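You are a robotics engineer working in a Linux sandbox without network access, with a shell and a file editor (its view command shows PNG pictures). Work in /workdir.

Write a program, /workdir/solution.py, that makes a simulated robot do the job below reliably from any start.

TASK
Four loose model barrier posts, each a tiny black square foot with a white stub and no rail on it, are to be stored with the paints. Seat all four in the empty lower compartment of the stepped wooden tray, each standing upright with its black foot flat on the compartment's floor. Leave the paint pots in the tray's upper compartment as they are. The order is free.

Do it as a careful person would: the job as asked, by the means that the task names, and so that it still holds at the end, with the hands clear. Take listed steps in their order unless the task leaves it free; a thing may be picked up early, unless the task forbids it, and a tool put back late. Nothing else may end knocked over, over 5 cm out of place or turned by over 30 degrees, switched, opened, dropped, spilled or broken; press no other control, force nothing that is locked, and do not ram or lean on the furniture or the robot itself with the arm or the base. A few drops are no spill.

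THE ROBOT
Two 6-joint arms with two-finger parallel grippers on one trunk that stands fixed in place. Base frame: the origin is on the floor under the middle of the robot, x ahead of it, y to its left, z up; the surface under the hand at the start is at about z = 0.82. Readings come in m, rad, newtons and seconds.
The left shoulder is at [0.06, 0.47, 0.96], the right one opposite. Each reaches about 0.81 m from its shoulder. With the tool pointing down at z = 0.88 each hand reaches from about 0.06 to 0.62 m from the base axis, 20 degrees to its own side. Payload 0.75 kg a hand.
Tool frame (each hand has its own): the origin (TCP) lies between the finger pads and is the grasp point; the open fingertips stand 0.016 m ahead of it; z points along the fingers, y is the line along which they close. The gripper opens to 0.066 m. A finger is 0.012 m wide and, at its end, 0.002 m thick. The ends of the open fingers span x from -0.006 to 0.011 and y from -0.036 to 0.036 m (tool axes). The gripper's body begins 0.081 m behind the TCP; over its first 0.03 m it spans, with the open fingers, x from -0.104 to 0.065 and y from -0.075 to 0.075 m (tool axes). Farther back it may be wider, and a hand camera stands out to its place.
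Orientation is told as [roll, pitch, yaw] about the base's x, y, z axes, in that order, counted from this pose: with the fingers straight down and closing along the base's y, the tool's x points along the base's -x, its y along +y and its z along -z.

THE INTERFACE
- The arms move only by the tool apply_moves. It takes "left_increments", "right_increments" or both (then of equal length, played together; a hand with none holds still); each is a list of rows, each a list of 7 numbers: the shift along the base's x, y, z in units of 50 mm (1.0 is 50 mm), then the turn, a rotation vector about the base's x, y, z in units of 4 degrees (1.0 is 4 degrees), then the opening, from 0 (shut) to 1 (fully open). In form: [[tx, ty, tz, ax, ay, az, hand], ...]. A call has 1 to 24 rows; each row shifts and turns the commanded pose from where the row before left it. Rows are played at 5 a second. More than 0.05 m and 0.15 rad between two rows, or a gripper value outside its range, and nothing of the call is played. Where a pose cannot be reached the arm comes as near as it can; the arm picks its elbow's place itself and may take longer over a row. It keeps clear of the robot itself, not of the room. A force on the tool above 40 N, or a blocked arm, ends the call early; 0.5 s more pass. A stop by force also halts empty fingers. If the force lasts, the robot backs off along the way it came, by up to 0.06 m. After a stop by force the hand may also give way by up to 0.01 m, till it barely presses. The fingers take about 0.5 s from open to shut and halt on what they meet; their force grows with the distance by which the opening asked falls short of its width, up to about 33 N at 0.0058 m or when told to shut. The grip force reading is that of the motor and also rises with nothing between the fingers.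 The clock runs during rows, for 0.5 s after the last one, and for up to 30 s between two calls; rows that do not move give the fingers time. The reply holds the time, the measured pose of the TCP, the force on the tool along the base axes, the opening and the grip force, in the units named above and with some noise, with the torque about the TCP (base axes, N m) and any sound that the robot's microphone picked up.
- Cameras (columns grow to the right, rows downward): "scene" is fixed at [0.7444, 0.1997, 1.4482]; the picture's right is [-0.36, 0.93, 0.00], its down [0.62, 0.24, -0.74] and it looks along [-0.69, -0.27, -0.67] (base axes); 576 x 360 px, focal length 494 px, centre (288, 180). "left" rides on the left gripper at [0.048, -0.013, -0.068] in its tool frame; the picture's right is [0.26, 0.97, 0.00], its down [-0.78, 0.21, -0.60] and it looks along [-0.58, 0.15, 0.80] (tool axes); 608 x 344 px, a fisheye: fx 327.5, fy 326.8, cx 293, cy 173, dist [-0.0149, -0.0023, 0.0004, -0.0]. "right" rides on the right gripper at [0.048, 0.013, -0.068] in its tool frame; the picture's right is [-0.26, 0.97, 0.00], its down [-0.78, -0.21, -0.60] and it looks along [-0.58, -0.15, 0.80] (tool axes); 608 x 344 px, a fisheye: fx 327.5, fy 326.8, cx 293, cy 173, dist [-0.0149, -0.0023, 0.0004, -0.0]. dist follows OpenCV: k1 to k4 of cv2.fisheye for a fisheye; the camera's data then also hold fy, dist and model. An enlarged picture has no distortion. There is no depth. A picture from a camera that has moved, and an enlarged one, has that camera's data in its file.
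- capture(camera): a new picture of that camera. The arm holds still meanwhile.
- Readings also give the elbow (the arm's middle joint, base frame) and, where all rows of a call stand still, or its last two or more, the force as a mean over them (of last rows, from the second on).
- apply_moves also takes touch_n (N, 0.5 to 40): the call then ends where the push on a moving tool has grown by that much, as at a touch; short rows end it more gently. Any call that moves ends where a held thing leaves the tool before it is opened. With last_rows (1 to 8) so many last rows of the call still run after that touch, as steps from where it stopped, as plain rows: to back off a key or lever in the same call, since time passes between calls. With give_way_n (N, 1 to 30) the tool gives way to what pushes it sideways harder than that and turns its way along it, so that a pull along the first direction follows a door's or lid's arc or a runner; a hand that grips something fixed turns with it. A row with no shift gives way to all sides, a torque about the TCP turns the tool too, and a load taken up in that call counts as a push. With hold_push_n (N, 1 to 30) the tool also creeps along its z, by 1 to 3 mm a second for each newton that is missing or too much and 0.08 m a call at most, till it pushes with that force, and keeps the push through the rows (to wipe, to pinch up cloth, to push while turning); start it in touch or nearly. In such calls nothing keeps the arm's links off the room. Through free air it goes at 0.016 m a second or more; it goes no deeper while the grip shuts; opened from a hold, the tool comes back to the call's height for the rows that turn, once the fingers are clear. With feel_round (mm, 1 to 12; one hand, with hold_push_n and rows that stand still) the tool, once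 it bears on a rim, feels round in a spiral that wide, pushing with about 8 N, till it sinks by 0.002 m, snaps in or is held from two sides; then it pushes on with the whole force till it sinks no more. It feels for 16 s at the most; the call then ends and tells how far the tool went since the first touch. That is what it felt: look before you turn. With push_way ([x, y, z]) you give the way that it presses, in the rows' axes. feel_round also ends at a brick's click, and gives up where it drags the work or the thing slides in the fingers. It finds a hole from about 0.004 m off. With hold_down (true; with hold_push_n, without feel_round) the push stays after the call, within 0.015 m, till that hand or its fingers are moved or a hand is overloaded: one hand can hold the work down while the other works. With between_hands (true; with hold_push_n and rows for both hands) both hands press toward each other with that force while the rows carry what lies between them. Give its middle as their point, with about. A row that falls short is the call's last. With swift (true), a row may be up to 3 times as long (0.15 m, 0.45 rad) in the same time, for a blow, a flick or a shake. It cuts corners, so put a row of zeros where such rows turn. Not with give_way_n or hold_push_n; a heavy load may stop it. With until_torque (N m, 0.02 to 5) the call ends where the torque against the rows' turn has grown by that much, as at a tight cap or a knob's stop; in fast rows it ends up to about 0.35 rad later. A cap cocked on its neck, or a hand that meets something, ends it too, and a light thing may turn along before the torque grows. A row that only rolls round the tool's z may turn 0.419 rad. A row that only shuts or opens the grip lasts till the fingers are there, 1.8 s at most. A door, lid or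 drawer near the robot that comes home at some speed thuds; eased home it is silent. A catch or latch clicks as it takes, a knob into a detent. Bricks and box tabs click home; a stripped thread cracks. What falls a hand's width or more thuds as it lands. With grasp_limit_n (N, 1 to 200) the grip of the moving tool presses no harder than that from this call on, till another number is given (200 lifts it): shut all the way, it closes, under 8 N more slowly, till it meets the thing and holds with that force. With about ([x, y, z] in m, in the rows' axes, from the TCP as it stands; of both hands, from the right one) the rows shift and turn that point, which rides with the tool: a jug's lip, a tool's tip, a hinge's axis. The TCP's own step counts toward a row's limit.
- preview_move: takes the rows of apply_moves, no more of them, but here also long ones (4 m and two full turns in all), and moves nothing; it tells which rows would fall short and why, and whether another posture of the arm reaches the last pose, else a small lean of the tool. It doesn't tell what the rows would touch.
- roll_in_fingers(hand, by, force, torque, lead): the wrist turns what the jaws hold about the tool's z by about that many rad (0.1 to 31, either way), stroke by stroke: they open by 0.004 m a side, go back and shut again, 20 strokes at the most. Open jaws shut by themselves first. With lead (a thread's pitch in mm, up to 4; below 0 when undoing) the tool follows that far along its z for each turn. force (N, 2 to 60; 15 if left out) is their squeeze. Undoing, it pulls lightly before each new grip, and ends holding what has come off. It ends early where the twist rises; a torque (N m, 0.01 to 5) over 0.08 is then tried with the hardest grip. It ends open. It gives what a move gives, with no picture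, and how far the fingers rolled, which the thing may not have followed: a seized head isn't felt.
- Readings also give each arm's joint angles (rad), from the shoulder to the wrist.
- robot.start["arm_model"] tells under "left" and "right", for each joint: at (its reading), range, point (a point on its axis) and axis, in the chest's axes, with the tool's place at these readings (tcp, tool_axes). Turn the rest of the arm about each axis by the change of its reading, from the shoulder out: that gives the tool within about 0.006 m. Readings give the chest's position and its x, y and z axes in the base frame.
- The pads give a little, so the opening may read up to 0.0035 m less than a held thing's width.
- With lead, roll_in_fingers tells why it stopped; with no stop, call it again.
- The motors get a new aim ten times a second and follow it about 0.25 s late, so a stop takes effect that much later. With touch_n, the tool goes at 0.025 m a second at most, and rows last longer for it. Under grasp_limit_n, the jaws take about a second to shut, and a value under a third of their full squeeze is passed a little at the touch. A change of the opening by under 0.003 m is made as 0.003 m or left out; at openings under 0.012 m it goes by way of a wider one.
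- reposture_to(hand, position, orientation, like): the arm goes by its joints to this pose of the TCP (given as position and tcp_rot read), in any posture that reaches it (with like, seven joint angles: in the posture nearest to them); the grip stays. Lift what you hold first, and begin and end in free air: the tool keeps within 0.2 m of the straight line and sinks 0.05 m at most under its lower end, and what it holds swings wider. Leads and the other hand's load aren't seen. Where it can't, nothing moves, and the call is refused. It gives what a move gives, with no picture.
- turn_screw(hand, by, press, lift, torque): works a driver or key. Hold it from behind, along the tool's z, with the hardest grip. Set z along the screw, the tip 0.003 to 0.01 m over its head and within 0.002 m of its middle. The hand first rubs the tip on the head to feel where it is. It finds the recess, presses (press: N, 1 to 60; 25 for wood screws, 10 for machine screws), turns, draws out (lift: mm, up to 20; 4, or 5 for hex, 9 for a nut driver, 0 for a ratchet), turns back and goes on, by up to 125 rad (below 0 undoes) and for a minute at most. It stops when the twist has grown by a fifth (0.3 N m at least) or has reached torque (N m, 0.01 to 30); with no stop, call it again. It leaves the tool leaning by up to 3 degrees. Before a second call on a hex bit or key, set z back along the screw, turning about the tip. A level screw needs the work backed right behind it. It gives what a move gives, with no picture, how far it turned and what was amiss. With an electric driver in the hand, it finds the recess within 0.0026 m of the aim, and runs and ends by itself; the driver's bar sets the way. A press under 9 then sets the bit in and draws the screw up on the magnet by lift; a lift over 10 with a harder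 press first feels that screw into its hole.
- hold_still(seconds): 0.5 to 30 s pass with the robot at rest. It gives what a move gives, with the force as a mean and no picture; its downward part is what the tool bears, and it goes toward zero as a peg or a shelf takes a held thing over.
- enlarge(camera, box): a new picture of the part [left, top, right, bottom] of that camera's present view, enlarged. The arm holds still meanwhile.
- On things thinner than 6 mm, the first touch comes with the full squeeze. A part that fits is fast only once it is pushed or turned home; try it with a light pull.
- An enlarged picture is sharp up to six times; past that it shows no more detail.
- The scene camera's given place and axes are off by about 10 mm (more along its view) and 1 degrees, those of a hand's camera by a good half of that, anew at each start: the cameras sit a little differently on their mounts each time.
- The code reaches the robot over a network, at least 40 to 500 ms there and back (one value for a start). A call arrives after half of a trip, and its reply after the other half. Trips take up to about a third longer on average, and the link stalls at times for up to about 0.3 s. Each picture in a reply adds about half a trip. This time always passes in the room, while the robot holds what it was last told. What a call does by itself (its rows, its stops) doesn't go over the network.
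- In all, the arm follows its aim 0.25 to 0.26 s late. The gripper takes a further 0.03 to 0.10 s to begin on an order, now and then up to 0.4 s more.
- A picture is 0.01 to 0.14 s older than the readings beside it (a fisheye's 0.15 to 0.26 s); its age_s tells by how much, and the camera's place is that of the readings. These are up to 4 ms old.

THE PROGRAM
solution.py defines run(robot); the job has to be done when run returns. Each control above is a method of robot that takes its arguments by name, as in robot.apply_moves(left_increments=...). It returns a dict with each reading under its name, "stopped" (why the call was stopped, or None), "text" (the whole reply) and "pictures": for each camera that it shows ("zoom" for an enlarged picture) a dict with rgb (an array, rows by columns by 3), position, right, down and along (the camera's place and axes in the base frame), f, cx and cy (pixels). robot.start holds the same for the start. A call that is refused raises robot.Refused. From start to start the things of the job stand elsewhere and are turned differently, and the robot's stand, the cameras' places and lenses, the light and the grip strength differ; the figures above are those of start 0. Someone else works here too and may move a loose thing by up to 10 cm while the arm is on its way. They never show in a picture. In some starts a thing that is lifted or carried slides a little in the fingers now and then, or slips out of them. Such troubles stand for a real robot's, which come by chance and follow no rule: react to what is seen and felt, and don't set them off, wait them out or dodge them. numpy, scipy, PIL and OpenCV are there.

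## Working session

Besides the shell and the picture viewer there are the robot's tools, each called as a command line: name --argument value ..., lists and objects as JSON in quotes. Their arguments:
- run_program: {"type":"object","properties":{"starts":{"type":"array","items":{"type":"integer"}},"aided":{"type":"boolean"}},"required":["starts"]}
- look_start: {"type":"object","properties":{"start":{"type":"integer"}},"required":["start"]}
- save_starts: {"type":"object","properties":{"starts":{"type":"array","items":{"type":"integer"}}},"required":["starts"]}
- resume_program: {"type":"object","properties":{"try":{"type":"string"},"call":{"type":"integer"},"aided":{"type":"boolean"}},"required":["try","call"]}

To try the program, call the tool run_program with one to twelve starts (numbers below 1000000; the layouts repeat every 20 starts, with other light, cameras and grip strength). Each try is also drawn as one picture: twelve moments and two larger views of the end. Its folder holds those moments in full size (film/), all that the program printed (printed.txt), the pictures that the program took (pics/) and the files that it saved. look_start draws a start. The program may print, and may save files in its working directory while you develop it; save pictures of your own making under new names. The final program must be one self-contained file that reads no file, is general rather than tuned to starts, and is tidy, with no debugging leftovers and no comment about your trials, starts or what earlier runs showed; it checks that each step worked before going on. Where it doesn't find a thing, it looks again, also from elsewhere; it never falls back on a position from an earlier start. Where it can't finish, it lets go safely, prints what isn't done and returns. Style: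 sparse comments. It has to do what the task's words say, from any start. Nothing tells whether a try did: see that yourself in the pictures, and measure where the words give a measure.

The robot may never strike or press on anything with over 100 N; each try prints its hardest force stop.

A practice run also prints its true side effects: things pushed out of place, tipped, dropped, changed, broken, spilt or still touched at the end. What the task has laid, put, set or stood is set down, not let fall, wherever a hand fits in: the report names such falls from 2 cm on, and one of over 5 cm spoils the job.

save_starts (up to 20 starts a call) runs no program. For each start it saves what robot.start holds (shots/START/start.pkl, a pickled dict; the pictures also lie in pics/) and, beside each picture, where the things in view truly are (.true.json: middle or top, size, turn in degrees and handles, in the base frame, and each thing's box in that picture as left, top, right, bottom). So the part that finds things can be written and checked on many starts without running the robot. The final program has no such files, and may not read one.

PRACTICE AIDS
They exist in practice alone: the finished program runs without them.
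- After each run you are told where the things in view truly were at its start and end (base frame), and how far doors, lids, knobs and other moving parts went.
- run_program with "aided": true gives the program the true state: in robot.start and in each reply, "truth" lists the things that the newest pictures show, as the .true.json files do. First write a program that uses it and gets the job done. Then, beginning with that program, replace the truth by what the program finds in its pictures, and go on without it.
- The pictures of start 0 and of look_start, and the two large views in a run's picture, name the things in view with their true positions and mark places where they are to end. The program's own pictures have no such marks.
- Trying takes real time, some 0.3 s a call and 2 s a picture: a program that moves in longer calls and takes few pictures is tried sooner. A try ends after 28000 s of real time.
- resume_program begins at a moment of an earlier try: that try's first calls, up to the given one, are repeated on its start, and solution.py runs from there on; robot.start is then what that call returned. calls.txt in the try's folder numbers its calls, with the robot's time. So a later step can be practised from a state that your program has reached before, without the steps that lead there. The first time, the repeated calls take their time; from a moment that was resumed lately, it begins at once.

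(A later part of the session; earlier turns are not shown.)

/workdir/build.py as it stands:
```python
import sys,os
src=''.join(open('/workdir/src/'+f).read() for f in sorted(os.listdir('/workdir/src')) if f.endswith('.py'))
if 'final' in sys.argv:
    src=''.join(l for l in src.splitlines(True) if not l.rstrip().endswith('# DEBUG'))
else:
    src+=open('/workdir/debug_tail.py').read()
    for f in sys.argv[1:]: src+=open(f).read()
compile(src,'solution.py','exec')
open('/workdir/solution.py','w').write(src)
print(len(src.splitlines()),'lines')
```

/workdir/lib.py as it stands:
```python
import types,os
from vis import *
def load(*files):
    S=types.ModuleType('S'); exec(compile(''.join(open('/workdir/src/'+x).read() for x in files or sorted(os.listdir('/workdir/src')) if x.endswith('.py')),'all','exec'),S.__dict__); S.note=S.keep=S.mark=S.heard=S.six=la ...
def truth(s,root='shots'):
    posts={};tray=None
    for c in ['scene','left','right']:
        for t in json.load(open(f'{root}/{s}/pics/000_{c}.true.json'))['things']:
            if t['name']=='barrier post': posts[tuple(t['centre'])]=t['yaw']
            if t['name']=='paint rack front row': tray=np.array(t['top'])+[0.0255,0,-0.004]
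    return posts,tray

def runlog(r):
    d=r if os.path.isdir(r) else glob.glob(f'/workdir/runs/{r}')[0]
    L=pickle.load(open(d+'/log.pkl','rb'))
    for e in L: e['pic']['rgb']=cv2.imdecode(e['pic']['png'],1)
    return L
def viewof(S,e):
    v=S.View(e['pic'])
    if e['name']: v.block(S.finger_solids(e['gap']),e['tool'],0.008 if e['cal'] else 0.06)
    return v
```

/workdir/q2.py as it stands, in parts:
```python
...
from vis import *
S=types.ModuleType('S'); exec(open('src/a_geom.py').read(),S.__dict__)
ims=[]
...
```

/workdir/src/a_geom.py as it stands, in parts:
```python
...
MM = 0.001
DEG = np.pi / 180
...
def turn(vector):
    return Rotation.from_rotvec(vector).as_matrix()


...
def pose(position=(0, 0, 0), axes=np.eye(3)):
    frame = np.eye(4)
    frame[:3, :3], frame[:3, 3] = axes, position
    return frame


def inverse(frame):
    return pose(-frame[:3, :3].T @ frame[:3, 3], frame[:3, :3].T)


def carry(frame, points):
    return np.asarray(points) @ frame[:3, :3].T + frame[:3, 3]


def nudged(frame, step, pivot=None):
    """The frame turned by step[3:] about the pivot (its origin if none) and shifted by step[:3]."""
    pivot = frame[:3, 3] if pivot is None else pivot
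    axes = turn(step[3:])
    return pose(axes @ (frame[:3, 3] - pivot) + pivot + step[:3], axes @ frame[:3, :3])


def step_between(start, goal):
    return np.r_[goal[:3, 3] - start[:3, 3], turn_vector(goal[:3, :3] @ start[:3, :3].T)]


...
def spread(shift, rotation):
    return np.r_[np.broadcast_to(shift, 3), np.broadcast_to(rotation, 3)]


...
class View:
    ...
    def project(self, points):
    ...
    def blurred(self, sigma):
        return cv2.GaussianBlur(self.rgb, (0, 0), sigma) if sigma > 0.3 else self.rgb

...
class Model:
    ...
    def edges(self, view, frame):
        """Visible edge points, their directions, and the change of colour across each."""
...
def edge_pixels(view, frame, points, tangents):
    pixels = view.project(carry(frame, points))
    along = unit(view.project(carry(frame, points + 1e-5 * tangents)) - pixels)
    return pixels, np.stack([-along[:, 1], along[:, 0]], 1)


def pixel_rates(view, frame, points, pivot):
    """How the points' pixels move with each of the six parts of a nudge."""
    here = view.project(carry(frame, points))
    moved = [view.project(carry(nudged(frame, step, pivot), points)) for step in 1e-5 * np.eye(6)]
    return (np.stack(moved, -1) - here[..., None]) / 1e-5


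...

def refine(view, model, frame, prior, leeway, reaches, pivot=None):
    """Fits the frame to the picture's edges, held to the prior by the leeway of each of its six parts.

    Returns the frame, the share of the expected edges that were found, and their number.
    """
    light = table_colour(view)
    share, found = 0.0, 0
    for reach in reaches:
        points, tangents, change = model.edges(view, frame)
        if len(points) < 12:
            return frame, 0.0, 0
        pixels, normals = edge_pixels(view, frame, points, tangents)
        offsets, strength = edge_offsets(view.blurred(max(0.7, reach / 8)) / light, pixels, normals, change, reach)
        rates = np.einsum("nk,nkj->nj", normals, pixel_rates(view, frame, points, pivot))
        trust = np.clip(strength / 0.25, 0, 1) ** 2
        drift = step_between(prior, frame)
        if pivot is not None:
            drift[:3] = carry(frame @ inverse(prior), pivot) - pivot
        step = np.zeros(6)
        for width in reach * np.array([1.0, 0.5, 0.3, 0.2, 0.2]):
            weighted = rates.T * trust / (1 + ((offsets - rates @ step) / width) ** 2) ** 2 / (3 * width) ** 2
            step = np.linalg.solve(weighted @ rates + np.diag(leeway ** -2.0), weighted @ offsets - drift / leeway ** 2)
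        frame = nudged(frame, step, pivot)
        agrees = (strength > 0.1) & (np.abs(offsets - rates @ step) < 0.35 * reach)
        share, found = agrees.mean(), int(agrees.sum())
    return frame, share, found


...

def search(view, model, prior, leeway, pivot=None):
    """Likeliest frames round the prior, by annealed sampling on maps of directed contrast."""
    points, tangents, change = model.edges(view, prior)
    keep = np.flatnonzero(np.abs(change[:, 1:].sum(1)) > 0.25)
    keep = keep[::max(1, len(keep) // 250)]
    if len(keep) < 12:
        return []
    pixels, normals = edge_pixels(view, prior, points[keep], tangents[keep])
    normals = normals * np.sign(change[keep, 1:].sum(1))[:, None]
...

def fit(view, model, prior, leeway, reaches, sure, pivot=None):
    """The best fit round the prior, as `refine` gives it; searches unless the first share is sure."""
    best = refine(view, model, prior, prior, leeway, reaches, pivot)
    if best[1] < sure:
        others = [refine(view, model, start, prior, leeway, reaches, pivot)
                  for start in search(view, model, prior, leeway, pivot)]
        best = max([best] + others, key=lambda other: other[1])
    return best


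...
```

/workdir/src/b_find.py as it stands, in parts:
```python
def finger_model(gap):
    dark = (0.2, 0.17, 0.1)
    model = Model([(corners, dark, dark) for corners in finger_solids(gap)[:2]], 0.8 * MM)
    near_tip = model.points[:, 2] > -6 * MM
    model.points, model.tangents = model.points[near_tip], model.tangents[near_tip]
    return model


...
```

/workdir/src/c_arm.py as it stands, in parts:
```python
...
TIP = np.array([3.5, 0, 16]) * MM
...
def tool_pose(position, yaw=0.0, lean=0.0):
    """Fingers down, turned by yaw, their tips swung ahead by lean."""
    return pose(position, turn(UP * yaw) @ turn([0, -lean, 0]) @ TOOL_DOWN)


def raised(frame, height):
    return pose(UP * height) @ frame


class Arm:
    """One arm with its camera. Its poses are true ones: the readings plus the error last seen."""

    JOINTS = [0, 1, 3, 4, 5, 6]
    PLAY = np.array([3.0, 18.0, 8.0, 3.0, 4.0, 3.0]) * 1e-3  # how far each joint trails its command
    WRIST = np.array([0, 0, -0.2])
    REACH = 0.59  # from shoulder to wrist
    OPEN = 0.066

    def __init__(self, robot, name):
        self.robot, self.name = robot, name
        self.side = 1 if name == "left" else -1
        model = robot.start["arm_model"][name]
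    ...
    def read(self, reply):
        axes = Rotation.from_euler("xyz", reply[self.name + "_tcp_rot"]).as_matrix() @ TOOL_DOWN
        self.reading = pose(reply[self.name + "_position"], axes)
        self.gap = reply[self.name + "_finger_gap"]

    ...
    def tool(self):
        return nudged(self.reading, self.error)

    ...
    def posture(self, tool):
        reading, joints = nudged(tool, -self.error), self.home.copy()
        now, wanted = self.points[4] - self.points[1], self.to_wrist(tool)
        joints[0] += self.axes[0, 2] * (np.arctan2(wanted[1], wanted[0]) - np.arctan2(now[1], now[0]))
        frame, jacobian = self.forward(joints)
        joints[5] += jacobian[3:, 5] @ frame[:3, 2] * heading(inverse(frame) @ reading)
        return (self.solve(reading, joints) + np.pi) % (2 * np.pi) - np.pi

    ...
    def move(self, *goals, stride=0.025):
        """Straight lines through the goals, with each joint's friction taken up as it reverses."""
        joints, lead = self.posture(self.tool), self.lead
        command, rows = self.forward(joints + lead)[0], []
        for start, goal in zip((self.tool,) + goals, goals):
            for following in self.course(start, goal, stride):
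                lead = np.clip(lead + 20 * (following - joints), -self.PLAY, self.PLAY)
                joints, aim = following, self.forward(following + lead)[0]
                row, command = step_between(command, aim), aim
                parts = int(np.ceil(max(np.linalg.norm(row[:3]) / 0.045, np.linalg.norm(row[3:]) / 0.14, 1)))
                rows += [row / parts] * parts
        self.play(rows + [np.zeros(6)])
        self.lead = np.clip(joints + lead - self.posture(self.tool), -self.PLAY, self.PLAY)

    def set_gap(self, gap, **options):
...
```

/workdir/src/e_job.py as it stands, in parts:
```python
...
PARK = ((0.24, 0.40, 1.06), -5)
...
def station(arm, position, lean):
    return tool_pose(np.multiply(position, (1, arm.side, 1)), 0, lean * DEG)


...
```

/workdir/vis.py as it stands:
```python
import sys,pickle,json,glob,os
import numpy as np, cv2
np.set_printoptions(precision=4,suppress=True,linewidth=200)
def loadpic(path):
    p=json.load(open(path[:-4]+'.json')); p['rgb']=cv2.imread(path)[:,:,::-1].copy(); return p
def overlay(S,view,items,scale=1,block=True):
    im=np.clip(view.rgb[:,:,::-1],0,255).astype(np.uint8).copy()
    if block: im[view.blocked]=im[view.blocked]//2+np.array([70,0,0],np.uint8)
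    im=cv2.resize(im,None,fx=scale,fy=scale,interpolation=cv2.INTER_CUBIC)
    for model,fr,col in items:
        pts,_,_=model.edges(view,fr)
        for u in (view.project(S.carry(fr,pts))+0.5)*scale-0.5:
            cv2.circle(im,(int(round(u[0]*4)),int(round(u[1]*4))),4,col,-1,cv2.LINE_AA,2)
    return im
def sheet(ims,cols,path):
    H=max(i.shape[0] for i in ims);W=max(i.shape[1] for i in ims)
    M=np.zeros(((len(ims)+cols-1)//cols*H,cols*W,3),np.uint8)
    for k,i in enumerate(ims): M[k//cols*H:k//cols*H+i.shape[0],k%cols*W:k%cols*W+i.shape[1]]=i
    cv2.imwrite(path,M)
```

View /workdir/pics/q4.png

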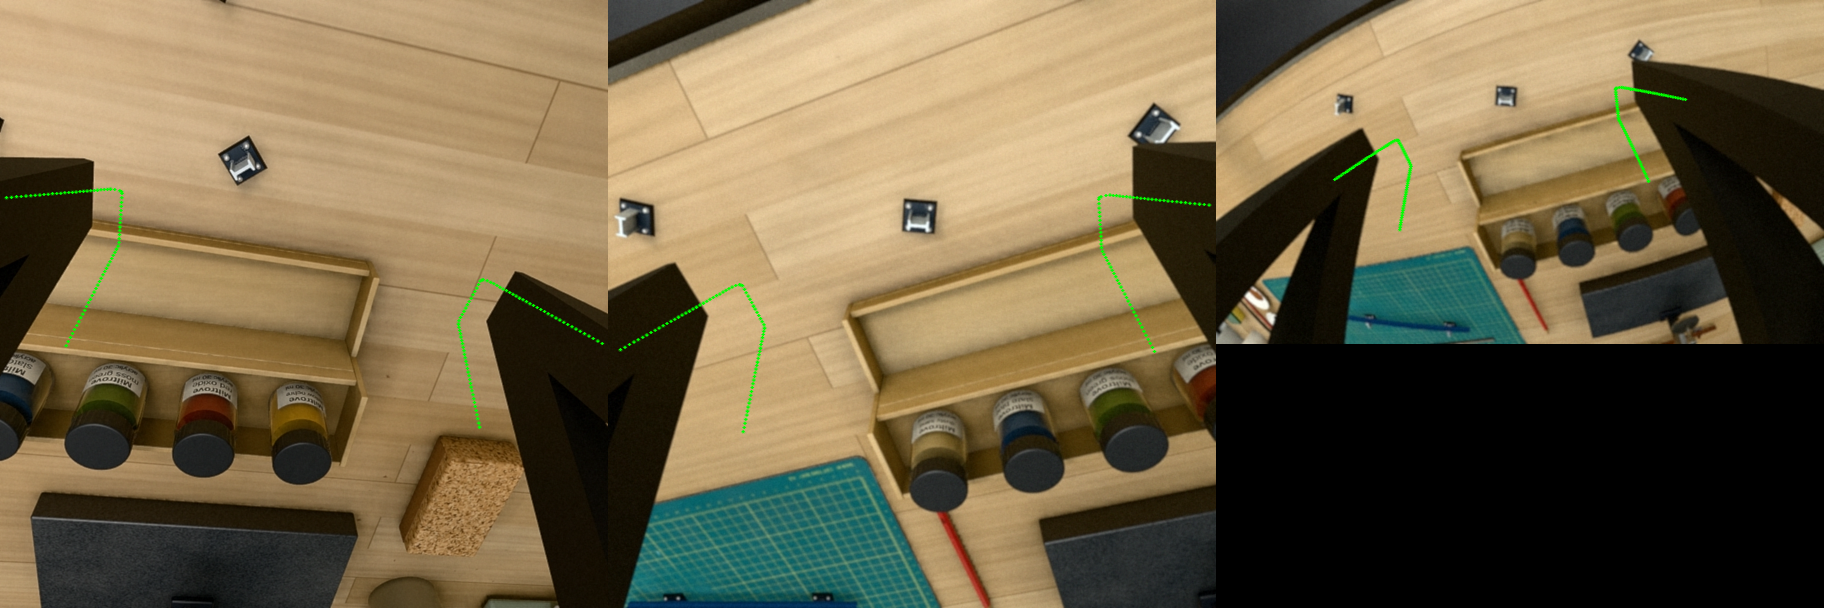

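```bash
cd /workdir && ls runs/008_start2 && sed -n 38,66p runs/008_start2/calls.txt | cut -c1-260; grep -E "miss|sight" runs/008_start2/printed.txt | sed -n 13,60p | cut -c1-80
```

```text
calls.txt
film
film.png
log.pkl
pics
printed.txt
solution.py
38 91.1 s enlarge
39 93.2 s enlarge
40 96.5 s apply_moves
41 96.7 s enlarge
42 98.7 s capture
43 100.8 s enlarge
44 103.6 s apply_moves
45 106.6 s apply_moves
46 112.2 s apply_moves
47 113.9 s apply_moves
48 114.1 s enlarge
49 117.6 s apply_moves
50 117.8 s enlarge
51 119.4 s apply_moves
52 119.7 s enlarge
53 121.3 s apply_moves
54 121.6 s enlarge
55 123.0 s apply_moves
56 123.3 s enlarge
57 125.7 s apply_moves
58 127.5 s apply_moves
59 127.7 s enlarge
60 133.8 s apply_moves
61 134.7 s apply_moves
62 134.9 s capture
63 136.5 s enlarge
64 138.3 s apply_moves
65 139.8 s apply_moves
66 140.1 s capture
158s v47   sight 0 [-5.4 9.5 3.0 -1.8 -0.5 3.6]
161s v48   sight 0.71 [0.4 0.8 -0.5 0.1 -0.3 0.5]
161s v48   miss [-2.3 3.3 -1.7 -0.9 -0.2 -0.2]
162s v49   sight 0.76 [0.2 -0.5 0.2 -0.2 -0.2 -0.1]
162s v49   miss [-1.6 -1.2 -1.1 0.6 -0.2 0.1]
164s v50   sight 0.71 [-0.0 0.2 -0.2 0.3 0.3 0.2]
164s v50   miss [-0.4 1.3 -0.6 -0.4 0.4 0.2]
591s v137   sight 0.75 [-3.1 1.1 5.3 -1.2 1.1 2.4]
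593s v138   sight 0.76 [0.3 -0.3 -0.6 0.3 -0.1 0.7]
593s v138   miss [-0.0 0.0 -0.9 -0.5 0.4 -0.6]
641s v149   sight 0.74 [-3.9 1.6 4.1 -0.8 1.0 2.3]
643s v150   sight 0.74 [0.1 -0.9 -0.4 0.1 0.2 0.7]
643s v150   miss [-2.1 1.0 -5.6 -0.9 0.3 -0.2]
645s v151   sight 0.76 [0.1 0.0 0.1 0.1 -0.3 0.1]
645s v151   miss [-3.2 2.2 -7.8 -1.1 -0.0 0.2]
647s v152   sight 0.71 [-0.3 -0.4 0.3 -0.3 -0.3 -0.2]
647s v152   miss [-0.2 -0.8 -0.4 0.4 -0.6 0.5]
```

```bash
cd /workdir && cat > e5.py <<'EOF'

def run(robot):
    data=[]
    for name in ('left','right'):
        a=Arm(robot,name); cmd=[a.reading.copy()]
        play=a.play
        def logged(rows,**o):
            for r in rows: cmd[0]=nudged(cmd[0],r)
            play(rows,**o)
            data.append(dict(name=name,tag=tag[0],cmd=a.posture(cmd[0]),q=a.posture(a.reading),cmdp=cmd[0].copy(),p=a.reading.copy(),n=len(rows)))
        a.play=logged; tag=['go']
        if name=='left':
            b=Arm(robot,'right'); b.move(station(b,*PARK))
        else:
            r=robot.hold_still(seconds=0.5); a.read(r); cmd[0]=a.reading.copy()
        g=tool_pose([0.30,0.05*a.side,0.92],0.5*a.side,18*DEG)
        a.move(raised(g,0.1),raised(g,0.035))
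        tag[0]='comp'
        for rep in range(2):
            a.move(pose((0.005,0.003,0))@raised(g,0.025),pose((0.005,0.003,0))@g,stride=0.01)
            for dz in (0.004,-0.004,-0.003,0.006): a.move(raised(a.tool,dz),stride=0.005)
            a.move(raised(g,0.035),stride=0.01)
        tag[0]='raw'
        for d,n in [((0,0,-30),3),((0,0,-3),1),((0,0,0),1),((0,0,5),1),((0,0,5),1),((0,0,5),1),((0,0,5),1),((0,0,5),1),((0,0,5),1),((0,0,5),1),((0,0,-5),1),((0,0,-5),1),((0,0,-5),1),((0,0,-5),1),((0,0,-5),1),((0,0,-5),1),((0,0,-5),1),((0,0,50),2),((0,0,-50),2),((0,0,50),10),((0,0,-50),10),((0,0,50),5),((0,0,-50),5)]:
            a.play([np.r_[np.array(d)*MM/n,0,0,0]]*n+[np.zeros(6)])
        tag[0]='go'; a.lead=np.zeros(6)
        a.move(raised(a.tool,0.1),station(a,*PARK))
    pickle.dump(data,open('mv.pkl','wb'))
EOF
python3 build.py e5.py
```

```text
1098 lines
```

run_program --starts '[2,5,9]' --aided true

```text
start 2: the program ran to its end; ended at 121 s after 76 calls; force stops 0; side effects: none; picture: runs/009_start2/film.png
truly, at the start (base frame, m): barrier post middle [0.219, 0.03, 0.829], turned 163.0 degrees; paint rack front row top [0.374, 0.0, 0.824], turned -90.0 degrees; barrier post middle [0.3, 0.054, 0.829], turned 39.0 degrees; barrier post middle [0.306, -0.078, 0.829], turned -23.0 degrees; barrier post middle [0.256, -0.236, 0.829], turned 59.0 degrees; dusty sand pot lid middle [0.428, -0.104, 0.908], turned -102.0 degrees; dusty sand paint pot middle [0.427, -0.104, 0.885], turned -102.0 degrees; slate blue pot lid middle [0.428, -0.052, 0.908], turned -79.0 degrees; yellow ochre pot lid middle [0.428, 0.104, 0.908], turned -100.0 degrees; red oxide pot lid middle [0.428, 0.052, 0.908], turned -93.0 degrees; slate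 blue paint pot middle [0.427, -0.052, 0.885], turned -79.0 degrees; yellow ochre paint pot middle [0.427, 0.104, 0.885], turned -100.0 degrees; moss green pot lid middle [0.428, 0.0, 0.908], turned -86.0 degrees; red oxide paint pot middle [0.427, 0.052, 0.885], turned -93.0 degrees; moss green paint pot middle [0.427, 0.0, 0.885], turned -86.0 degrees; paint rack middle [0.4, 0.0, 0.852], turned -90.0 degrees
truly, at the end (base frame, m): barrier post middle [0.219, 0.03, 0.829], turned 163.0 degrees; paint rack front row top [0.374, 0.0, 0.824], turned -90.0 degrees; barrier post middle [0.3, 0.054, 0.829], turned 39.0 degrees; barrier post middle [0.306, -0.078, 0.829], turned -23.0 degrees; barrier post middle [0.256, -0.236, 0.829], turned 59.0 degrees; diorama base board middle [0.31, 0.48, 0.824], turned -90.0 degrees; ruler middle [0.48, 0.48, 0.821], turned -90.0 degrees; dusty sand pot lid middle [0.428, -0.104, 0.908], turned -102.0 degrees; yellow ochre pot lid middle [0.428, 0.104, 0.908], turned -100.0 degrees; dusty sand paint pot middle [0.427, -0.104, 0.885], turned -102.0 degrees; sanding block middle [0.53, 0.26, 0.835], turned 0.0 degrees; yellow ochre paint pot middle [0.427, 0.104, 0.885], turned -100.0 degrees; glued barrier post middle [0.58, -0.408, 0.832], turned -100.0 degrees; slate blue pot lid middle [0.428, -0.052, 0.908], turned -79.0 degrees; glued barrier rail middle [0.59, -0.341, 0.836], turned -106.0 degrees; red oxide pot lid middle [0.428, 0.052, 0.908], turned -93.0 degrees

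start 5: the program ran to its end; ended at 110 s after 76 calls; force stops 0; side effects: none; picture: runs/009_start5/film.png
truly, at the start (base frame, m): barrier post middle [0.386, 0.226, 0.829], turned 143.0 degrees; paint rack front row top [0.424, 0.0, 0.824], turned -90.0 degrees; barrier post middle [0.284, 0.103, 0.829], turned -101.0 degrees; barrier post middle [0.351, -0.17, 0.829], turned 95.0 degrees; barrier post middle [0.431, -0.242, 0.829], turned 69.0 degrees; yellow ochre pot lid middle [0.478, 0.104, 0.908], turned -100.0 degrees; red oxide pot lid middle [0.478, 0.052, 0.908], turned -93.0 degrees; yellow ochre paint pot middle [0.477, 0.104, 0.885], turned -100.0 degrees; red oxide paint pot middle [0.477, 0.052, 0.885], turned -93.0 degrees; moss green pot lid middle [0.478, 0.0, 0.908], turned -86.0 degrees; moss green paint pot middle [0.477, 0.0, 0.885], turned -86.0 degrees; slate blue pot lid middle [0.478, -0.052, 0.908], turned -79.0 degrees; paint rack middle [0.45, 0.0, 0.852], turned -90.0 degrees; slate blue paint pot middle [0.477, -0.052, 0.885], turned -79.0 degrees; dusty sand pot lid middle [0.478, -0.104, 0.908], turned -102.0 degrees; dusty sand paint pot middle [0.477, -0.104, 0.885], turned -102.0 degrees
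truly, at the end (base frame, m): barrier post middle [0.386, 0.226, 0.829], turned 143.0 degrees; paint rack front row top [0.424, 0.0, 0.824], turned -90.0 degrees; barrier post middle [0.284, 0.103, 0.829], turned -101.0 degrees; barrier post middle [0.351, -0.17, 0.829], turned 95.0 degrees; barrier post middle [0.431, -0.242, 0.829], turned 69.0 degrees; diorama base board middle [0.36, 0.48, 0.824], turned -90.0 degrees; ruler middle [0.53, 0.48, 0.821], turned -90.0 degrees; dusty sand pot lid middle [0.478, -0.104, 0.908], turned -102.0 degrees; yellow ochre pot lid middle [0.478, 0.104, 0.908], turned -100.0 degrees; dusty sand paint pot middle [0.477, -0.104, 0.885], turned -102.0 degrees; yellow ochre paint pot middle [0.477, 0.104, 0.885], turned -100.0 degrees; sanding block middle [0.58, 0.26, 0.835], turned 0.0 degrees

start 9: the program ran to its end; ended at 134 s after 76 calls; force stops 0; side effects: none; picture: runs/009_start9/film.png
truly, at the start (base frame, m): barrier post middle [0.408, 0.152, 0.829], turned 59.0 degrees; paint rack front row top [0.474, 0.0, 0.824], turned -90.0 degrees; barrier post middle [0.362, 0.013, 0.829], turned 91.0 degrees; barrier post middle [0.324, 0.027, 0.829], turned -58.0 degrees; barrier post middle [0.332, -0.204, 0.829], turned 146.0 degrees; yellow ochre pot lid middle [0.528, 0.104, 0.908], turned -100.0 degrees; yellow ochre paint pot middle [0.528, 0.104, 0.885], turned -100.0 degrees; red oxide pot lid middle [0.528, 0.052, 0.908], turned -93.0 degrees; red oxide paint pot middle [0.528, 0.052, 0.885], turned -93.0 degrees; moss green pot lid middle [0.528, 0.0, 0.908], turned -86.0 degrees; moss green paint pot middle [0.527, 0.0, 0.885], turned -86.0 degrees; dusty sand pot lid middle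 [0.527, -0.104, 0.908], turned -102.0 degrees; slate blue pot lid middle [0.527, -0.052, 0.908], turned -79.0 degrees; paint rack middle [0.5, 0.0, 0.852], turned -90.0 degrees; dusty sand paint pot middle [0.527, -0.104, 0.885], turned -102.0 degrees; slate blue paint pot middle [0.527, -0.052, 0.885], turned -79.0 degrees
truly, at the end (base frame, m): barrier post middle [0.408, 0.152, 0.829], turned 59.0 degrees; paint rack front row top [0.474, 0.0, 0.824], turned -90.0 degrees; barrier post middle [0.362, 0.013, 0.829], turned 91.0 degrees; barrier post middle [0.402, 0.077, 0.829], turned -57.0 degrees; barrier post middle [0.332, -0.204, 0.829], turned 146.0 degrees; diorama base board middle [0.41, 0.48, 0.824], turned -90.0 degrees; ruler middle [0.58, 0.48, 0.821], turned -90.0 degrees; dusty sand pot lid middle [0.527, -0.104, 0.908], turned -102.0 degrees; yellow ochre pot lid middle [0.528, 0.104, 0.908], turned -100.0 degrees; dusty sand paint pot middle [0.527, -0.104, 0.885], turned -102.0 degrees
```

```bash
cd /workdir && cat > q5.py <<'EOF'
import pickle,numpy as np
np.set_printoptions(precision=0,suppress=True,linewidth=200)
for r in ('009_start2','009_start5'):
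  D=pickle.load(open(f'runs/{r}/mv.pkl','rb'))
  last=None
  for d in D:
    if d['name']!='left': continue
    if last is not None:
        print(f"{d['tag']:5} n{d['n']:2} dcmd z {(d['cmdp'][2,3]-last['cmdp'][2,3])*1e3:6.1f} dz {(d['p'][2,3]-last['p'][2,3])*1e3:6.1f}  cmd-p {((d['cmdp']-d['p'])[:3,3]*1e3).round()+0}  dq {((d['q']-last['q'])*1e3).round()+0} lead {((d['cmd']-d['q'])*1e3).round()+0}")
    last=d
  print()
EOF
python3 q5.py
```

```text
comp  n 5 dcmd z  -35.2 dz  -34.9  cmd-p [ 2.  1. -6.]  dq [ -20.   22.   84.   -7. -108.   20.] lead [-9. 15. -6. 12.  0. -2.]
comp  n 2 dcmd z   20.3 dz    0.0  cmd-p [ 2. -2. 14.]  dq [-2. -1.  1.  2.  5. -5.] lead [ -7. -21. -16.  11.   8.  -2.]
comp  n 2 dcmd z  -25.4 dz   -7.1  cmd-p [ 2. -1. -4.]  dq [  0.   2.  22.  -2. -17.   6.] lead [ -6.  17. -15.   7.   7.   0.]
comp  n 2 dcmd z   -7.3 dz   -5.9  cmd-p [ 1. -1. -6.]  dq [-1.  4. 16. -5. -9.  4.] lead [ -6.  16. -10.  10.   1.   1.]
comp  n 3 dcmd z   24.2 dz    3.3  cmd-p [ 3. -6. 15.]  dq [-1. -6. -1.  3. 19. -8.] lead [ -5. -20. -24.  11.   5.  -1.]
comp  n 7 dcmd z   49.9 dz   49.6  cmd-p [ 0. -5. 16.]  dq [  16.  -25. -132.   17.  114.  -20.] lead [ -3. -20. -25.  15.   4.  -4.]
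comp  n 6 dcmd z  -55.5 dz  -33.4  cmd-p [ 3. -1. -6.]  dq [ -12.   18.   84.   -1. -105.   16.] lead [ -7.  19. -11.   7.  -1.   4.]
comp  n 2 dcmd z   24.4 dz    2.3  cmd-p [ 3. -6. 16.]  dq [ 0. -3. -2.  0. 13.  2.] lead [ -7. -17. -30.  14.   4.  -7.]
comp  n 2 dcmd z  -25.4 dz   -2.8  cmd-p [ 2. -2. -7.]  dq [ -2.  -1.  11.   0. -15.  -3.] lead [ -5.  23. -16.   7.   4.   5.]
comp  n 2 dcmd z   -4.0 dz   -4.7  cmd-p [ 2. -2. -6.]  dq [  0.   4.   9.  -1. -10.   6.] lead [ -5.  21. -15.   7.   1.   1.]
comp  n 3 dcmd z   25.7 dz    3.5  cmd-p [ 3. -6. 16.]  dq [  0.   0. -12.   3.  17.  -6.] lead [ -5. -18. -28.  12.   6.   0.]
comp  n 5 dcmd z   35.5 dz   34.3  cmd-p [ 0. -5. 17.]  dq [ 12. -14. -95.   7.  99. -18.] lead [  1. -22. -23.   8.   4.   1.]
raw   n 4 dcmd z  -30.0 dz  -16.7  cmd-p [ 0. -3.  4.]  dq [  2.  -2.  59.  -3. -84.  28.] lead [ -1.  -1. -13.   7.   3.   0.]
raw   n 2 dcmd z   -3.0 dz   -1.1  cmd-p [ 0. -3.  2.]  dq [ 0.  1.  3.  0. -4.  1.] lead [ -1.   1. -10.   7.  -1.   1.]
raw   n 2 dcmd z    0.0 dz   -0.2  cmd-p [ 1. -3.  2.]  dq [ 0.  0.  1.  0. -1.  1.] lead [ -1.   2. -11.   7.   0.   0.]
raw   n 2 dcmd z    5.0 dz   -0.2  cmd-p [ 1. -4.  7.]  dq [ 0.  0.  2. -1.  5.  0.] lead [ -1.  -2. -23.   9.   8.  -5.]
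raw   n 2 dcmd z    5.0 dz    1.0  cmd-p [ 1. -5. 11.]  dq [ 0.  1. -5.  0. 13. -2.] lead [ -2.  -7. -30.  10.  10.  -7.]
raw   n 2 dcmd z    5.0 dz    3.0  cmd-p [ 2. -6. 13.]  dq [ 1. -2. -6. -1. 12. -4.] lead [ -3.  -8. -35.  11.  12.  -7.]
raw   n 2 dcmd z    5.0 dz    5.9  cmd-p [ 1. -5. 12.]  dq [ -1.   1. -21.   1.  19.  -7.] lead [ -2. -12. -25.  11.   7.  -5.]
raw   n 2 dcmd z    5.0 dz    2.6  cmd-p [ 1. -5. 15.]  dq [  0.   1. -10.   0.  14.  -3.] lead [ -2. -16. -27.  11.   7.  -6.]
raw   n 2 dcmd z    5.0 dz    4.0  cmd-p [ 1. -5. 16.]  dq [ 0. -3. -9.  1. 11. -4.] lead [ -2. -16. -30.  11.  11.  -7.]
raw   n 2 dcmd z    5.0 dz    5.1  cmd-p [ 1. -4. 16.]  dq [  0.   1. -18.   1.  19.  -5.] lead [ -2. -19. -25.  11.   7.  -6.]
raw   n 2 dcmd z   -5.0 dz    0.1  cmd-p [ 0. -2. 11.]  dq [ 0.  0. -1.  0. -8.  0.] lead [ -3. -16. -11.  11.   0.  -1.]
raw   n 2 dcmd z   -5.0 dz   -2.0  cmd-p [ 0. -2.  8.]  dq [  0.  -1.   8.  -1. -12.   3.] lead [ -3. -13.  -7.  11.  -2.   0.]
raw   n 2 dcmd z   -5.0 dz   -3.5  cmd-p [ 0. -2.  6.]  dq [  0.  -1.  13.   1. -15.   5.] lead [-3. -9. -8. 10. -1.  0.]
raw   n 2 dcmd z   -5.0 dz   -4.9  cmd-p [ 1. -3.  6.]  dq [  0.  -1.  18.  -1. -17.   5.] lead [ -3.  -5. -14.  10.   1.   0.]
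raw   n 2 dcmd z   -5.0 dz   -2.7  cmd-p [ 1. -2.  4.]  dq [  0.   1.   8.   1. -12.   6.] lead [ -3.  -2. -11.   8.  -1.  -2.]
raw   n 2 dcmd z   -5.0 dz   -3.4  cmd-p [ 1. -2.  2.]  dq [  0.   0.  12.   0. -15.   3.] lead [ -3.   2. -12.   8.   0.   0.]
raw   n 2 dcmd z   -5.0 dz   -2.6  cmd-p [ 1. -2.  0.]  dq [  0.   1.   8.  -1. -11.   7.] lead [-4.  5. -9.  8. -3. -2.]
raw   n 3 dcmd z   50.0 dz   34.3  cmd-p [ 1. -3. 15.]  dq [   0.   -2. -111.    3.  136.  -44.] lead [ -4. -21. -20.  12.   4.  -4.]
raw   n 3 dcmd z  -50.0 dz  -31.8  cmd-p [ 1. -1. -3.]  dq [   0.    1.  106.   -3. -134.   42.] lead [-4.  7. -4.  7. -5.  0.]
raw   n11 dcmd z   50.0 dz   31.9  cmd-p [ 1. -3. 15.]  dq [   0.   -1. -105.    3.  134.  -41.] lead [ -4. -21. -21.  12.   4.  -5.]
raw   n11 dcmd z  -50.0 dz  -34.4  cmd-p [ 1. -2.  0.]  dq [   0.    0.  116.   -3. -143.   42.] lead [ -4.   9. -15.   8.   4.  -1.]
raw   n 6 dcmd z   50.0 dz   34.9  cmd-p [ 1. -3. 15.]  dq [   0.   -2. -114.    4.  139.  -43.] lead [ -4. -18. -23.  11.   8.  -4.]
raw   n 6 dcmd z  -50.0 dz  -32.6  cmd-p [ 1. -1. -3.]  dq [   0.    2.  106.   -4. -134.   41.] lead [-4.  9. -7.  8. -1.  1.]
go    n20 dcmd z  120.3 dz  121.9  cmd-p [-2.  1. -4.]  dq [ -848.  -977.   717.   357.   337. -1410.] lead [ 10.  -5.  17. -10.  -9.   3.]

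comp  n 5 dcmd z  -35.5 dz  -33.7  cmd-p [ 4.  0. -8.]  dq [-20.  23.  75.   4. -95.  23.] lead [-12.  18.  -4.  12.  -8.  -4.]
comp  n 2 dcmd z   22.3 dz    0.4  cmd-p [ 4. -3. 14.]  dq [-2.  1. -3.  1. 14.  1.] lead [-10. -23. -12.  13.  -4.  -9.]
comp  n 2 dcmd z  -25.2 dz   -5.1  cmd-p [ 2.  0. -7.]  dq [ -1.   2.  16.  -4. -13.   0.] lead [-9. 15. -4. 10. -6.  1.]
comp  n 2 dcmd z   -5.3 dz   -5.8  cmd-p [ 3.  0. -6.]  dq [ -1.   0.  20.  -2. -18.   4.] lead [ -8.  18. -11.   8.   2.  -1.]
comp  n 3 dcmd z   22.8 dz    2.5  cmd-p [ 3. -4. 14.]  dq [ 0. -2. -5.  2. 19. -5.] lead [ -8. -22. -16.  13.  -1.  -6.]
comp  n 6 dcmd z   46.2 dz   45.6  cmd-p [ 0. -2. 15.]  dq [  14.  -19. -128.   12.  101.  -27.] lead [ -5. -28.  -8.  17.  -3.  -5.]
comp  n 6 dcmd z  -53.0 dz  -30.8  cmd-p [ 3.  1. -7.]  dq [ -11.    7.   92.   -2. -107.   22.] lead [-10.  16.  -3.   9.  -7.  -1.]
comp  n 2 dcmd z   24.0 dz    0.9  cmd-p [ 4. -4. 16.]  dq [ 1.  0. -2.  0. 12.  0.] lead [-11. -24. -19.  17.   0.  -9.]
comp  n 2 dcmd z  -25.4 dz   -3.9  cmd-p [ 3.  0. -6.]  dq [  0.   0.  13.  -1. -14.   1.] lead [-11.  15.  -8.  11.  -5.  -1.]
comp  n 2 dcmd z   -4.6 dz   -3.3  cmd-p [ 3.  1. -7.]  dq [ -1.   1.  10.  -1. -13.   1.] lead [-10.  17.  -6.  11.  -3.   0.]
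comp  n 3 dcmd z   26.1 dz    4.5  cmd-p [ 3. -4. 15.]  dq [  0.   1. -17.   1.  23.  -8.] lead [-10. -25. -12.  17.  -7.  -3.]
comp  n 5 dcmd z   34.7 dz   33.7  cmd-p [ 0. -3. 16.]  dq [  11.   -8. -102.   11.  104.  -19.] lead [ -3. -32.  -4.  13. -10.  -2.]
raw   n 4 dcmd z  -30.0 dz  -20.4  cmd-p [ 0. -2.  6.]  dq [  1.   0.  69.  -5. -87.  30.] lead [ -4. -12.  -4.  14.  -7.  -5.]
raw   n 2 dcmd z   -3.0 dz   -0.2  cmd-p [ 0. -1.  3.]  dq [ 1.  0.  2. -1. -7.  4.] lead [-6. -9.  1. 14. -9. -7.]
raw   n 2 dcmd z    0.0 dz   -0.2  cmd-p [ 1. -1.  3.]  dq [ 0.  0.  1.  0. -1.  0.] lead [-6. -9. -1. 14. -8. -7.]
raw   n 2 dcmd z    5.0 dz    0.0  cmd-p [ 1. -2.  8.]  dq [ 0.  1. -2.  1.  5.  0.] lead [ -6. -14.  -9.  14.   1. -11.]
raw   n 2 dcmd z    5.0 dz    2.2  cmd-p [ 2. -3. 11.]  dq [ 1.  0. -7. -1. 17. -2.] lead [ -7. -17. -13.  16.  -2. -13.]
raw   n 2 dcmd z    5.0 dz    2.6  cmd-p [ 2. -3. 14.]  dq [-1.  0. -9.  2. 13. -6.] lead [ -6. -21. -15.  15.  -1. -11.]
raw   n 2 dcmd z    5.0 dz    4.8  cmd-p [ 1. -3. 14.]  dq [  0.  -1. -14.  -1.  15.  -2.] lead [ -7. -23. -13.  17.  -1. -14.]
raw   n 2 dcmd z    5.0 dz    3.0  cmd-p [ 1. -3. 16.]  dq [ 0. -1. -9.  1. 12. -7.] lead [ -7. -25. -16.  17.   1. -11.]
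raw   n 2 dcmd z    5.0 dz    4.1  cmd-p [ 1. -3. 17.]  dq [  0.  -1. -12.  -1.  15.  -6.] lead [ -7. -27. -17.  19.   1. -10.]
raw   n 2 dcmd z    5.0 dz    5.3  cmd-p [ 1. -3. 16.]  dq [  0.  -4. -12.   1.  14.  -5.] lead [ -7. -26. -17.  19.   1. -10.]
raw   n 2 dcmd z   -5.0 dz    0.3  cmd-p [ 1. -2. 11.]  dq [-1.  0. -1.  1. -5.  0.] lead [ -6. -23.  -3.  17.  -9.  -5.]
raw   n 2 dcmd z   -5.0 dz   -1.9  cmd-p [ 0. -1.  8.]  dq [  0.   0.   7.   1. -13.   2.] lead [ -6. -20.   2.  16. -10.  -3.]
raw   n 2 dcmd z   -5.0 dz   -2.8  cmd-p [ 1. -1.  6.]  dq [  1.  -1.  12.  -1. -14.   5.] lead [ -7. -16.   2.  16. -10.  -3.]
raw   n 2 dcmd z   -5.0 dz   -3.0  cmd-p [ 1. -1.  4.]  dq [ -1.   0.  10.   1. -13.   4.] lead [ -7. -12.   4.  15. -10.  -3.]
raw   n 2 dcmd z   -5.0 dz   -4.0  cmd-p [ 1. -1.  3.]  dq [  0.   0.  13.   0. -15.   6.] lead [-7. -9.  2. 14. -9. -5.]
raw   n 2 dcmd z   -5.0 dz   -2.9  cmd-p [ 1. -1.  1.]  dq [  1.   0.   9.  -2. -11.   5.] lead [ -7.  -5.   3.  15. -13.  -5.]
raw   n 2 dcmd z   -5.0 dz   -2.3  cmd-p [ 0.  0. -2.]  dq [ -1.   1.   6.   1. -13.   3.] lead [ -6.  -2.   7.  13. -13.  -3.]
raw   n 3 dcmd z   50.0 dz   32.8  cmd-p [ 1. -2. 15.]  dq [   1.   -6. -100.    1.  131.  -40.] lead [ -7. -26. -14.  19.   0.  -8.]
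raw   n 3 dcmd z  -50.0 dz  -31.7  cmd-p [ 1. -1. -3.]  dq [  -1.    0.  106.   -2. -135.   39.] lead [-6.  4.  1. 14. -9. -2.]
raw   n11 dcmd z   50.0 dz   32.9  cmd-p [ 1. -1. 14.]  dq [   1.   -1. -108.    3.  135.  -36.] lead [ -7. -24. -12.  17.  -1. -11.]
raw   n11 dcmd z  -50.0 dz  -31.7  cmd-p [ 1.  0. -4.]  dq [   0.    1.  105.   -3. -132.   39.] lead [ -7.   5.   4.  14. -12.  -5.]
raw   n 6 dcmd z   50.0 dz   33.3  cmd-p [ 1. -1. 12.]  dq [   1.   -2. -108.    3.  135.  -40.] lead [ -7. -22.  -9.  17.  -3. -10.]
raw   n 6 dcmd z  -50.0 dz  -33.2  cmd-p [ 1.  0. -4.]  dq [  -1.    1.  110.   -4. -137.   41.] lead [-7.  6.  2. 14. -9. -6.]
go    n20 dcmd z  118.4 dz  120.4  cmd-p [-2.  1. -6.]  dq [ -854.  -974.   715.   361.   338. -1424.] lead [ 10.  -1.  22.  -9. -13.   4.]
```

```bash
cd /workdir && cat > q5.py <<'EOF'
import pickle,numpy as np
np.set_printoptions(precision=0,suppress=True,linewidth=200)
for r in ('009_start2','009_start5','009_start9'):
  D=pickle.load(open(f'runs/{r}/mv.pkl','rb'))
  for n in ('left','right'):
    Ld=np.array([(d['cmd']-d['q'])*1e3 for d in D if d['name']==n and d['tag']!='go'])
    c=[d for d in D if d['name']==n]; dz=np.diff([d['p'][2,3] for d in c])[:12]*1e3
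    print(r,n,'min',Ld.min(0),'max',Ld.max(0),'half',np.ptp(Ld,0)/2,' dz',dz.round(1).tolist())
EOF
python3 q5.py
```

```text
009_start2 left min [ -9. -22. -35.   7.  -5.  -7.] max [ 1. 23. -4. 15. 12.  5.] half [ 5. 23. 15.  4.  9.  6.]  dz [-34.9, 0.0, -7.1, -5.9, 3.3, 49.6, -33.4, 2.3, -2.8, -4.7, 3.5, 34.3]
009_start2 right min [ -6. -42. -16.   3. -10. -12.] max [ 1.  3. 12. 15.  2.  5.] half [ 3. 22. 14.  6.  6.  8.]  dz [-35.0, -0.1, -10.1, -9.9, 3.4, 57.1, -26.4, 2.0, -5.3, -4.4, 2.7, 36.8]
009_start5 left min [-12. -32. -19.   8. -13. -14.] max [-3. 18.  7. 19.  2.  1.] half [ 5. 25. 13.  6.  8.  7.]  dz [-33.7, 0.4, -5.1, -5.8, 2.5, 45.6, -30.8, 0.9, -3.9, -3.3, 4.5, 33.7]
009_start5 right min [ -7. -44. -25.   9.  -9. -11.] max [-5.  5.  4. 16. 13.  6.] half [ 1. 25. 14.  4. 11.  8.]  dz [-32.1, 1.3, -8.9, -8.2, 1.7, 52.9, -23.6, 3.2, -6.2, -3.6, 3.7, 30.3]
009_start9 left min [-10. -33. -17.   7. -10. -10.] max [-3. 14.  7. 17.  8. -1.] half [ 3. 23. 12.  5.  9.  5.]  dz [-34.6, 1.4, -6.2, -7.0, 1.5, 50.7, -30.8, 3.5, -2.8, -3.7, 4.7, 28.7]
009_start9 right min [ -6. -39. -23.   5. -16. -10.] max [ 1.  8. 12. 18.  6.  4.] half [ 3. 23. 17.  7. 11.  7.]  dz [-35.4, -0.1, -7.8, -8.2, 1.4, 56.4, -28.6, 1.4, -1.6, -3.0, 3.7, 30.7]
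```

```bash
cd /workdir && python3 - <<'EOF'
g=open('src/a_geom.py').read()
a=g.index('def search('); b=g.index('def fit(')
g=g[:a]+'''def search(view, model, prior, leeway, pivot):
    """Likeliest frames round the prior, by annealed sampling on maps of directed contrast."""
    points, tangents, change = model.edges(view, prior)
    contrast = change[:, 1:].sum(1)
    keep = np.flatnonzero(np.abs(contrast) > 0.25)
    keep = keep[::max(1, len(keep) // 120)]
    if len(keep) < 12:
        return []
    normals = edge_pixels(view, prior, points[keep], tangents[keep])[1] * np.sign(contrast[keep])[:, None]
    bins = np.round(np.arctan2(normals[:, 1], normals[:, 0]) / (np.pi / 8)).astype(int) % 16
    levers = carry(prior, points[keep]) - pivot
    rates = pixel_rates(view, prior, points[keep], pivot) * leeway
    shaping = np.einsum("nki,nkj->ij", rates, rates) / len(rates)
    grey = np.log(view.blurred(1.0)[..., 1:].mean(2) + 25)
    gx, gy = (cv2.Sobel(grey, cv2.CV_32F, *order) / 8 for order in ((1, 0), (0, 1)))
    size = np.hypot(gx, gy) + 1e-6
    maps = [np.minimum(size / 0.03, 1) * np.maximum((gx * np.cos(a) + gy * np.sin(a)) / size, 0) ** 12
            for a in np.arange(16) * np.pi / 8]
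    random = np.random.default_rng(0)
    trials = random.normal(size=(12000, 6))
    for width in np.geomspace(max(3.0, np.sqrt(np.trace(shaping)) / 4), 1.5, 7):
        kernel = np.ones((2 * int(width) + 1,) * 2, np.uint8)
        soft = np.array([cv2.GaussianBlur(cv2.dilate(m.astype(np.float32), kernel), (0, 0), width / 2) for m in maps])
        soft -= soft[:, ~view.blocked].mean(1)[:, None, None]
        soft[:, view.blocked] = soft[:, [0, -1]] = soft[:, :, [0, -1]] = 0.1
        steps = trials * leeway
        pixels = view.project(levers @ turn(-steps[:, 3:]) + (pivot + steps[:, :3])[:, None])
        at = np.clip(pixels + 0.5, 0, view.size - 1).astype(np.int32)
        scores = soft[bins, at[..., 1], at[..., 0]].mean(1) - 0.004 * np.sum(trials ** 2, 1)
        best, leaders = trials[np.argsort(-scores)[:1500]], []
        while len(best) and len(leaders) < 40:
            leaders.append(best[0])
            best = best[np.einsum("ni,ij,nj->n", best - best[0], shaping, best - best[0]) > width ** 2]
        jitter = np.linalg.cholesky(np.linalg.inv(shaping / (0.5 * width) ** 2 + 4 * np.eye(6)))
        trials = np.repeat(leaders, 100, 0)
        trials = np.r_[leaders, trials + random.normal(size=trials.shape) @ jitter.T]
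    return [nudged(prior, leader * leeway, pivot) for leader in leaders[:4]]


'''+g[b:]
g=g.replace('def fit(view, model, prior, leeway, reaches, sure, pivot=None):','def fit(view, model, prior, leeway, reaches, sure, pivot):')
g=g.replace('def refine(view, model, frame, prior, leeway, reaches, pivot=None):','def refine(view, model, frame, prior, leeway, reaches, pivot):')
g=g.replace('''        drift = step_between(prior, frame)
        if pivot is not None:
            drift[:3] = carry(frame @ inverse(prior), pivot) - pivot
''','''        drift = np.r_[carry(frame @ inverse(prior), pivot) - pivot, step_between(prior, frame)[3:]]
''')
open('src/a_geom.py','w').write(g)
p=open('src/c_arm.py').read()
p=p.replace('''        self.play(rows + [np.zeros(6)])
        self.lead = np.clip(joints + lead - self.posture(self.tool), -self.PLAY, self.PLAY)
''','''        self.lead = lead
        self.play(rows + [np.zeros(6)])
''').replace('[3.0, 18.0, 8.0, 3.0, 4.0, 3.0]','[3.0, 19.0, 8.0, 3.0, 4.0, 3.0]')
open('src/c_arm.py','w').write(p)
EOF
cat > q6.py <<'EOF'
from lib import *
import time
S=load(); globals().update({k:v for k,v in S.__dict__.items() if not k.startswith('__')})
for s in range(int(sys.argv[1]),20,2):
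    class R: start=pickle.load(open(f'shots/{s}/start.pkl','rb'))
    out=''
    for n in('left','right'):
        a=Arm(R,n); v=a.lens; t0=time.time()
        seen,share,c=fit(v,finger_model(a.gap),a.tool,spread(10*MM,0.5*DEG),(8,5,3,2.5,2.5),0.95,carry(a.tool,TIP))
        d=(seen[:3,3]-a.tool[:3,3])@v.axes.T*1e3
        out+=f'  {n} {share:.2f} cam-axes {d.round(1)} {time.time()-t0:.1f}s'
    print(s,out)
EOF
(python3 q6.py 0 > /tmp/a.txt & python3 q6.py 1 > /tmp/b.txt; wait); sort -n /tmp/a.txt /tmp/b.txt
```

```text
0   left 0.93 cam-axes [ 1.5  1.3 -4. ] 2.6s  right 0.84 cam-axes [ 0.6  2.8 -7.5] 2.4s
1   left 0.99 cam-axes [-1.8  0.9  0.9] 0.1s  right 0.95 cam-axes [ 1.7 -2.7  4.4] 0.1s
2   left 0.95 cam-axes [  0.7  -0.1 -14.1] 2.3s  right 0.91 cam-axes [ -2.8  -0.9 -20.7] 2.4s
3   left 0.92 cam-axes [-0.3  3.2  1.8] 2.6s  right 0.95 cam-axes [-5.4  4.  -0.7] 2.5s
4   left 0.96 cam-axes [-1.9 -0.3  8. ] 0.1s  right 0.93 cam-axes [ 3.   2.2 11.1] 2.4s
5   left 0.99 cam-axes [-1.5 -2.4 -2.7] 0.1s  right 0.96 cam-axes [-1.8 -0.4  1.2] 0.1s
6   left 0.97 cam-axes [  7.6   2.7 -14.5] 2.5s  right 0.95 cam-axes [-5.  -3.4  5. ] 2.2s
7   left 0.95 cam-axes [-4.6  0.3 -4.5] 0.1s  right 0.99 cam-axes [-1.1  2.6  0.4] 0.1s
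8   left 0.95 cam-axes [-1.1  3.1 -6.2] 0.1s  right 0.99 cam-axes [-1.8 -3.5  4. ] 0.0s
9   left 0.96 cam-axes [  3.5  -2.1 -15.8] 2.4s  right 0.99 cam-axes [1.8 0.6 1.6] 0.1s
10   left 0.91 cam-axes [2.2 1.8 0.9] 2.1s  right 0.96 cam-axes [0.9 0.5 8.3] 0.1s
11   left 0.99 cam-axes [ 3.3  2.2 -9.4] 2.4s  right 0.99 cam-axes [ 1.  -3.2 -1.7] 0.0s
12   left 0.91 cam-axes [-0.7  4.  -0.6] 2.3s  right 0.91 cam-axes [-5.8 -1.8  3.7] 2.1s
13   left 0.98 cam-axes [-5.4  3.9 -4.8] 2.5s  right 0.98 cam-axes [-2.1 -4.3 -1.2] 2.4s
14   left 0.99 cam-axes [-0.3 -1.4 -1.6] 0.0s  right 0.99 cam-axes [1.5 3.5 3.2] 2.0s
15   left 0.97 cam-axes [3.8 1.7 2.2] 2.3s  right 0.96 cam-axes [-7.6  1.4 -6.9] 2.3s
16   left 0.96 cam-axes [-7.3  5.   3.8] 2.1s  right 0.60 cam-axes [-3.3  4.6 -7.1] 2.2s
17   left 0.99 cam-axes [ 1.2 -2.1 -3.1] 0.1s  right 0.97 cam-axes [-0.6  5.2 12.3] 2.2s
18   left 0.99 cam-axes [ 3.  -0.2 -2.6] 0.1s  right 0.99 cam-axes [ 8.8 -0.7 -5.6] 2.1s
19   left 0.99 cam-axes [-3.1  5.2  0.1] 2.1s  right 0.90 cam-axes [-0.3 -3.7  5.2] 2.2s
```

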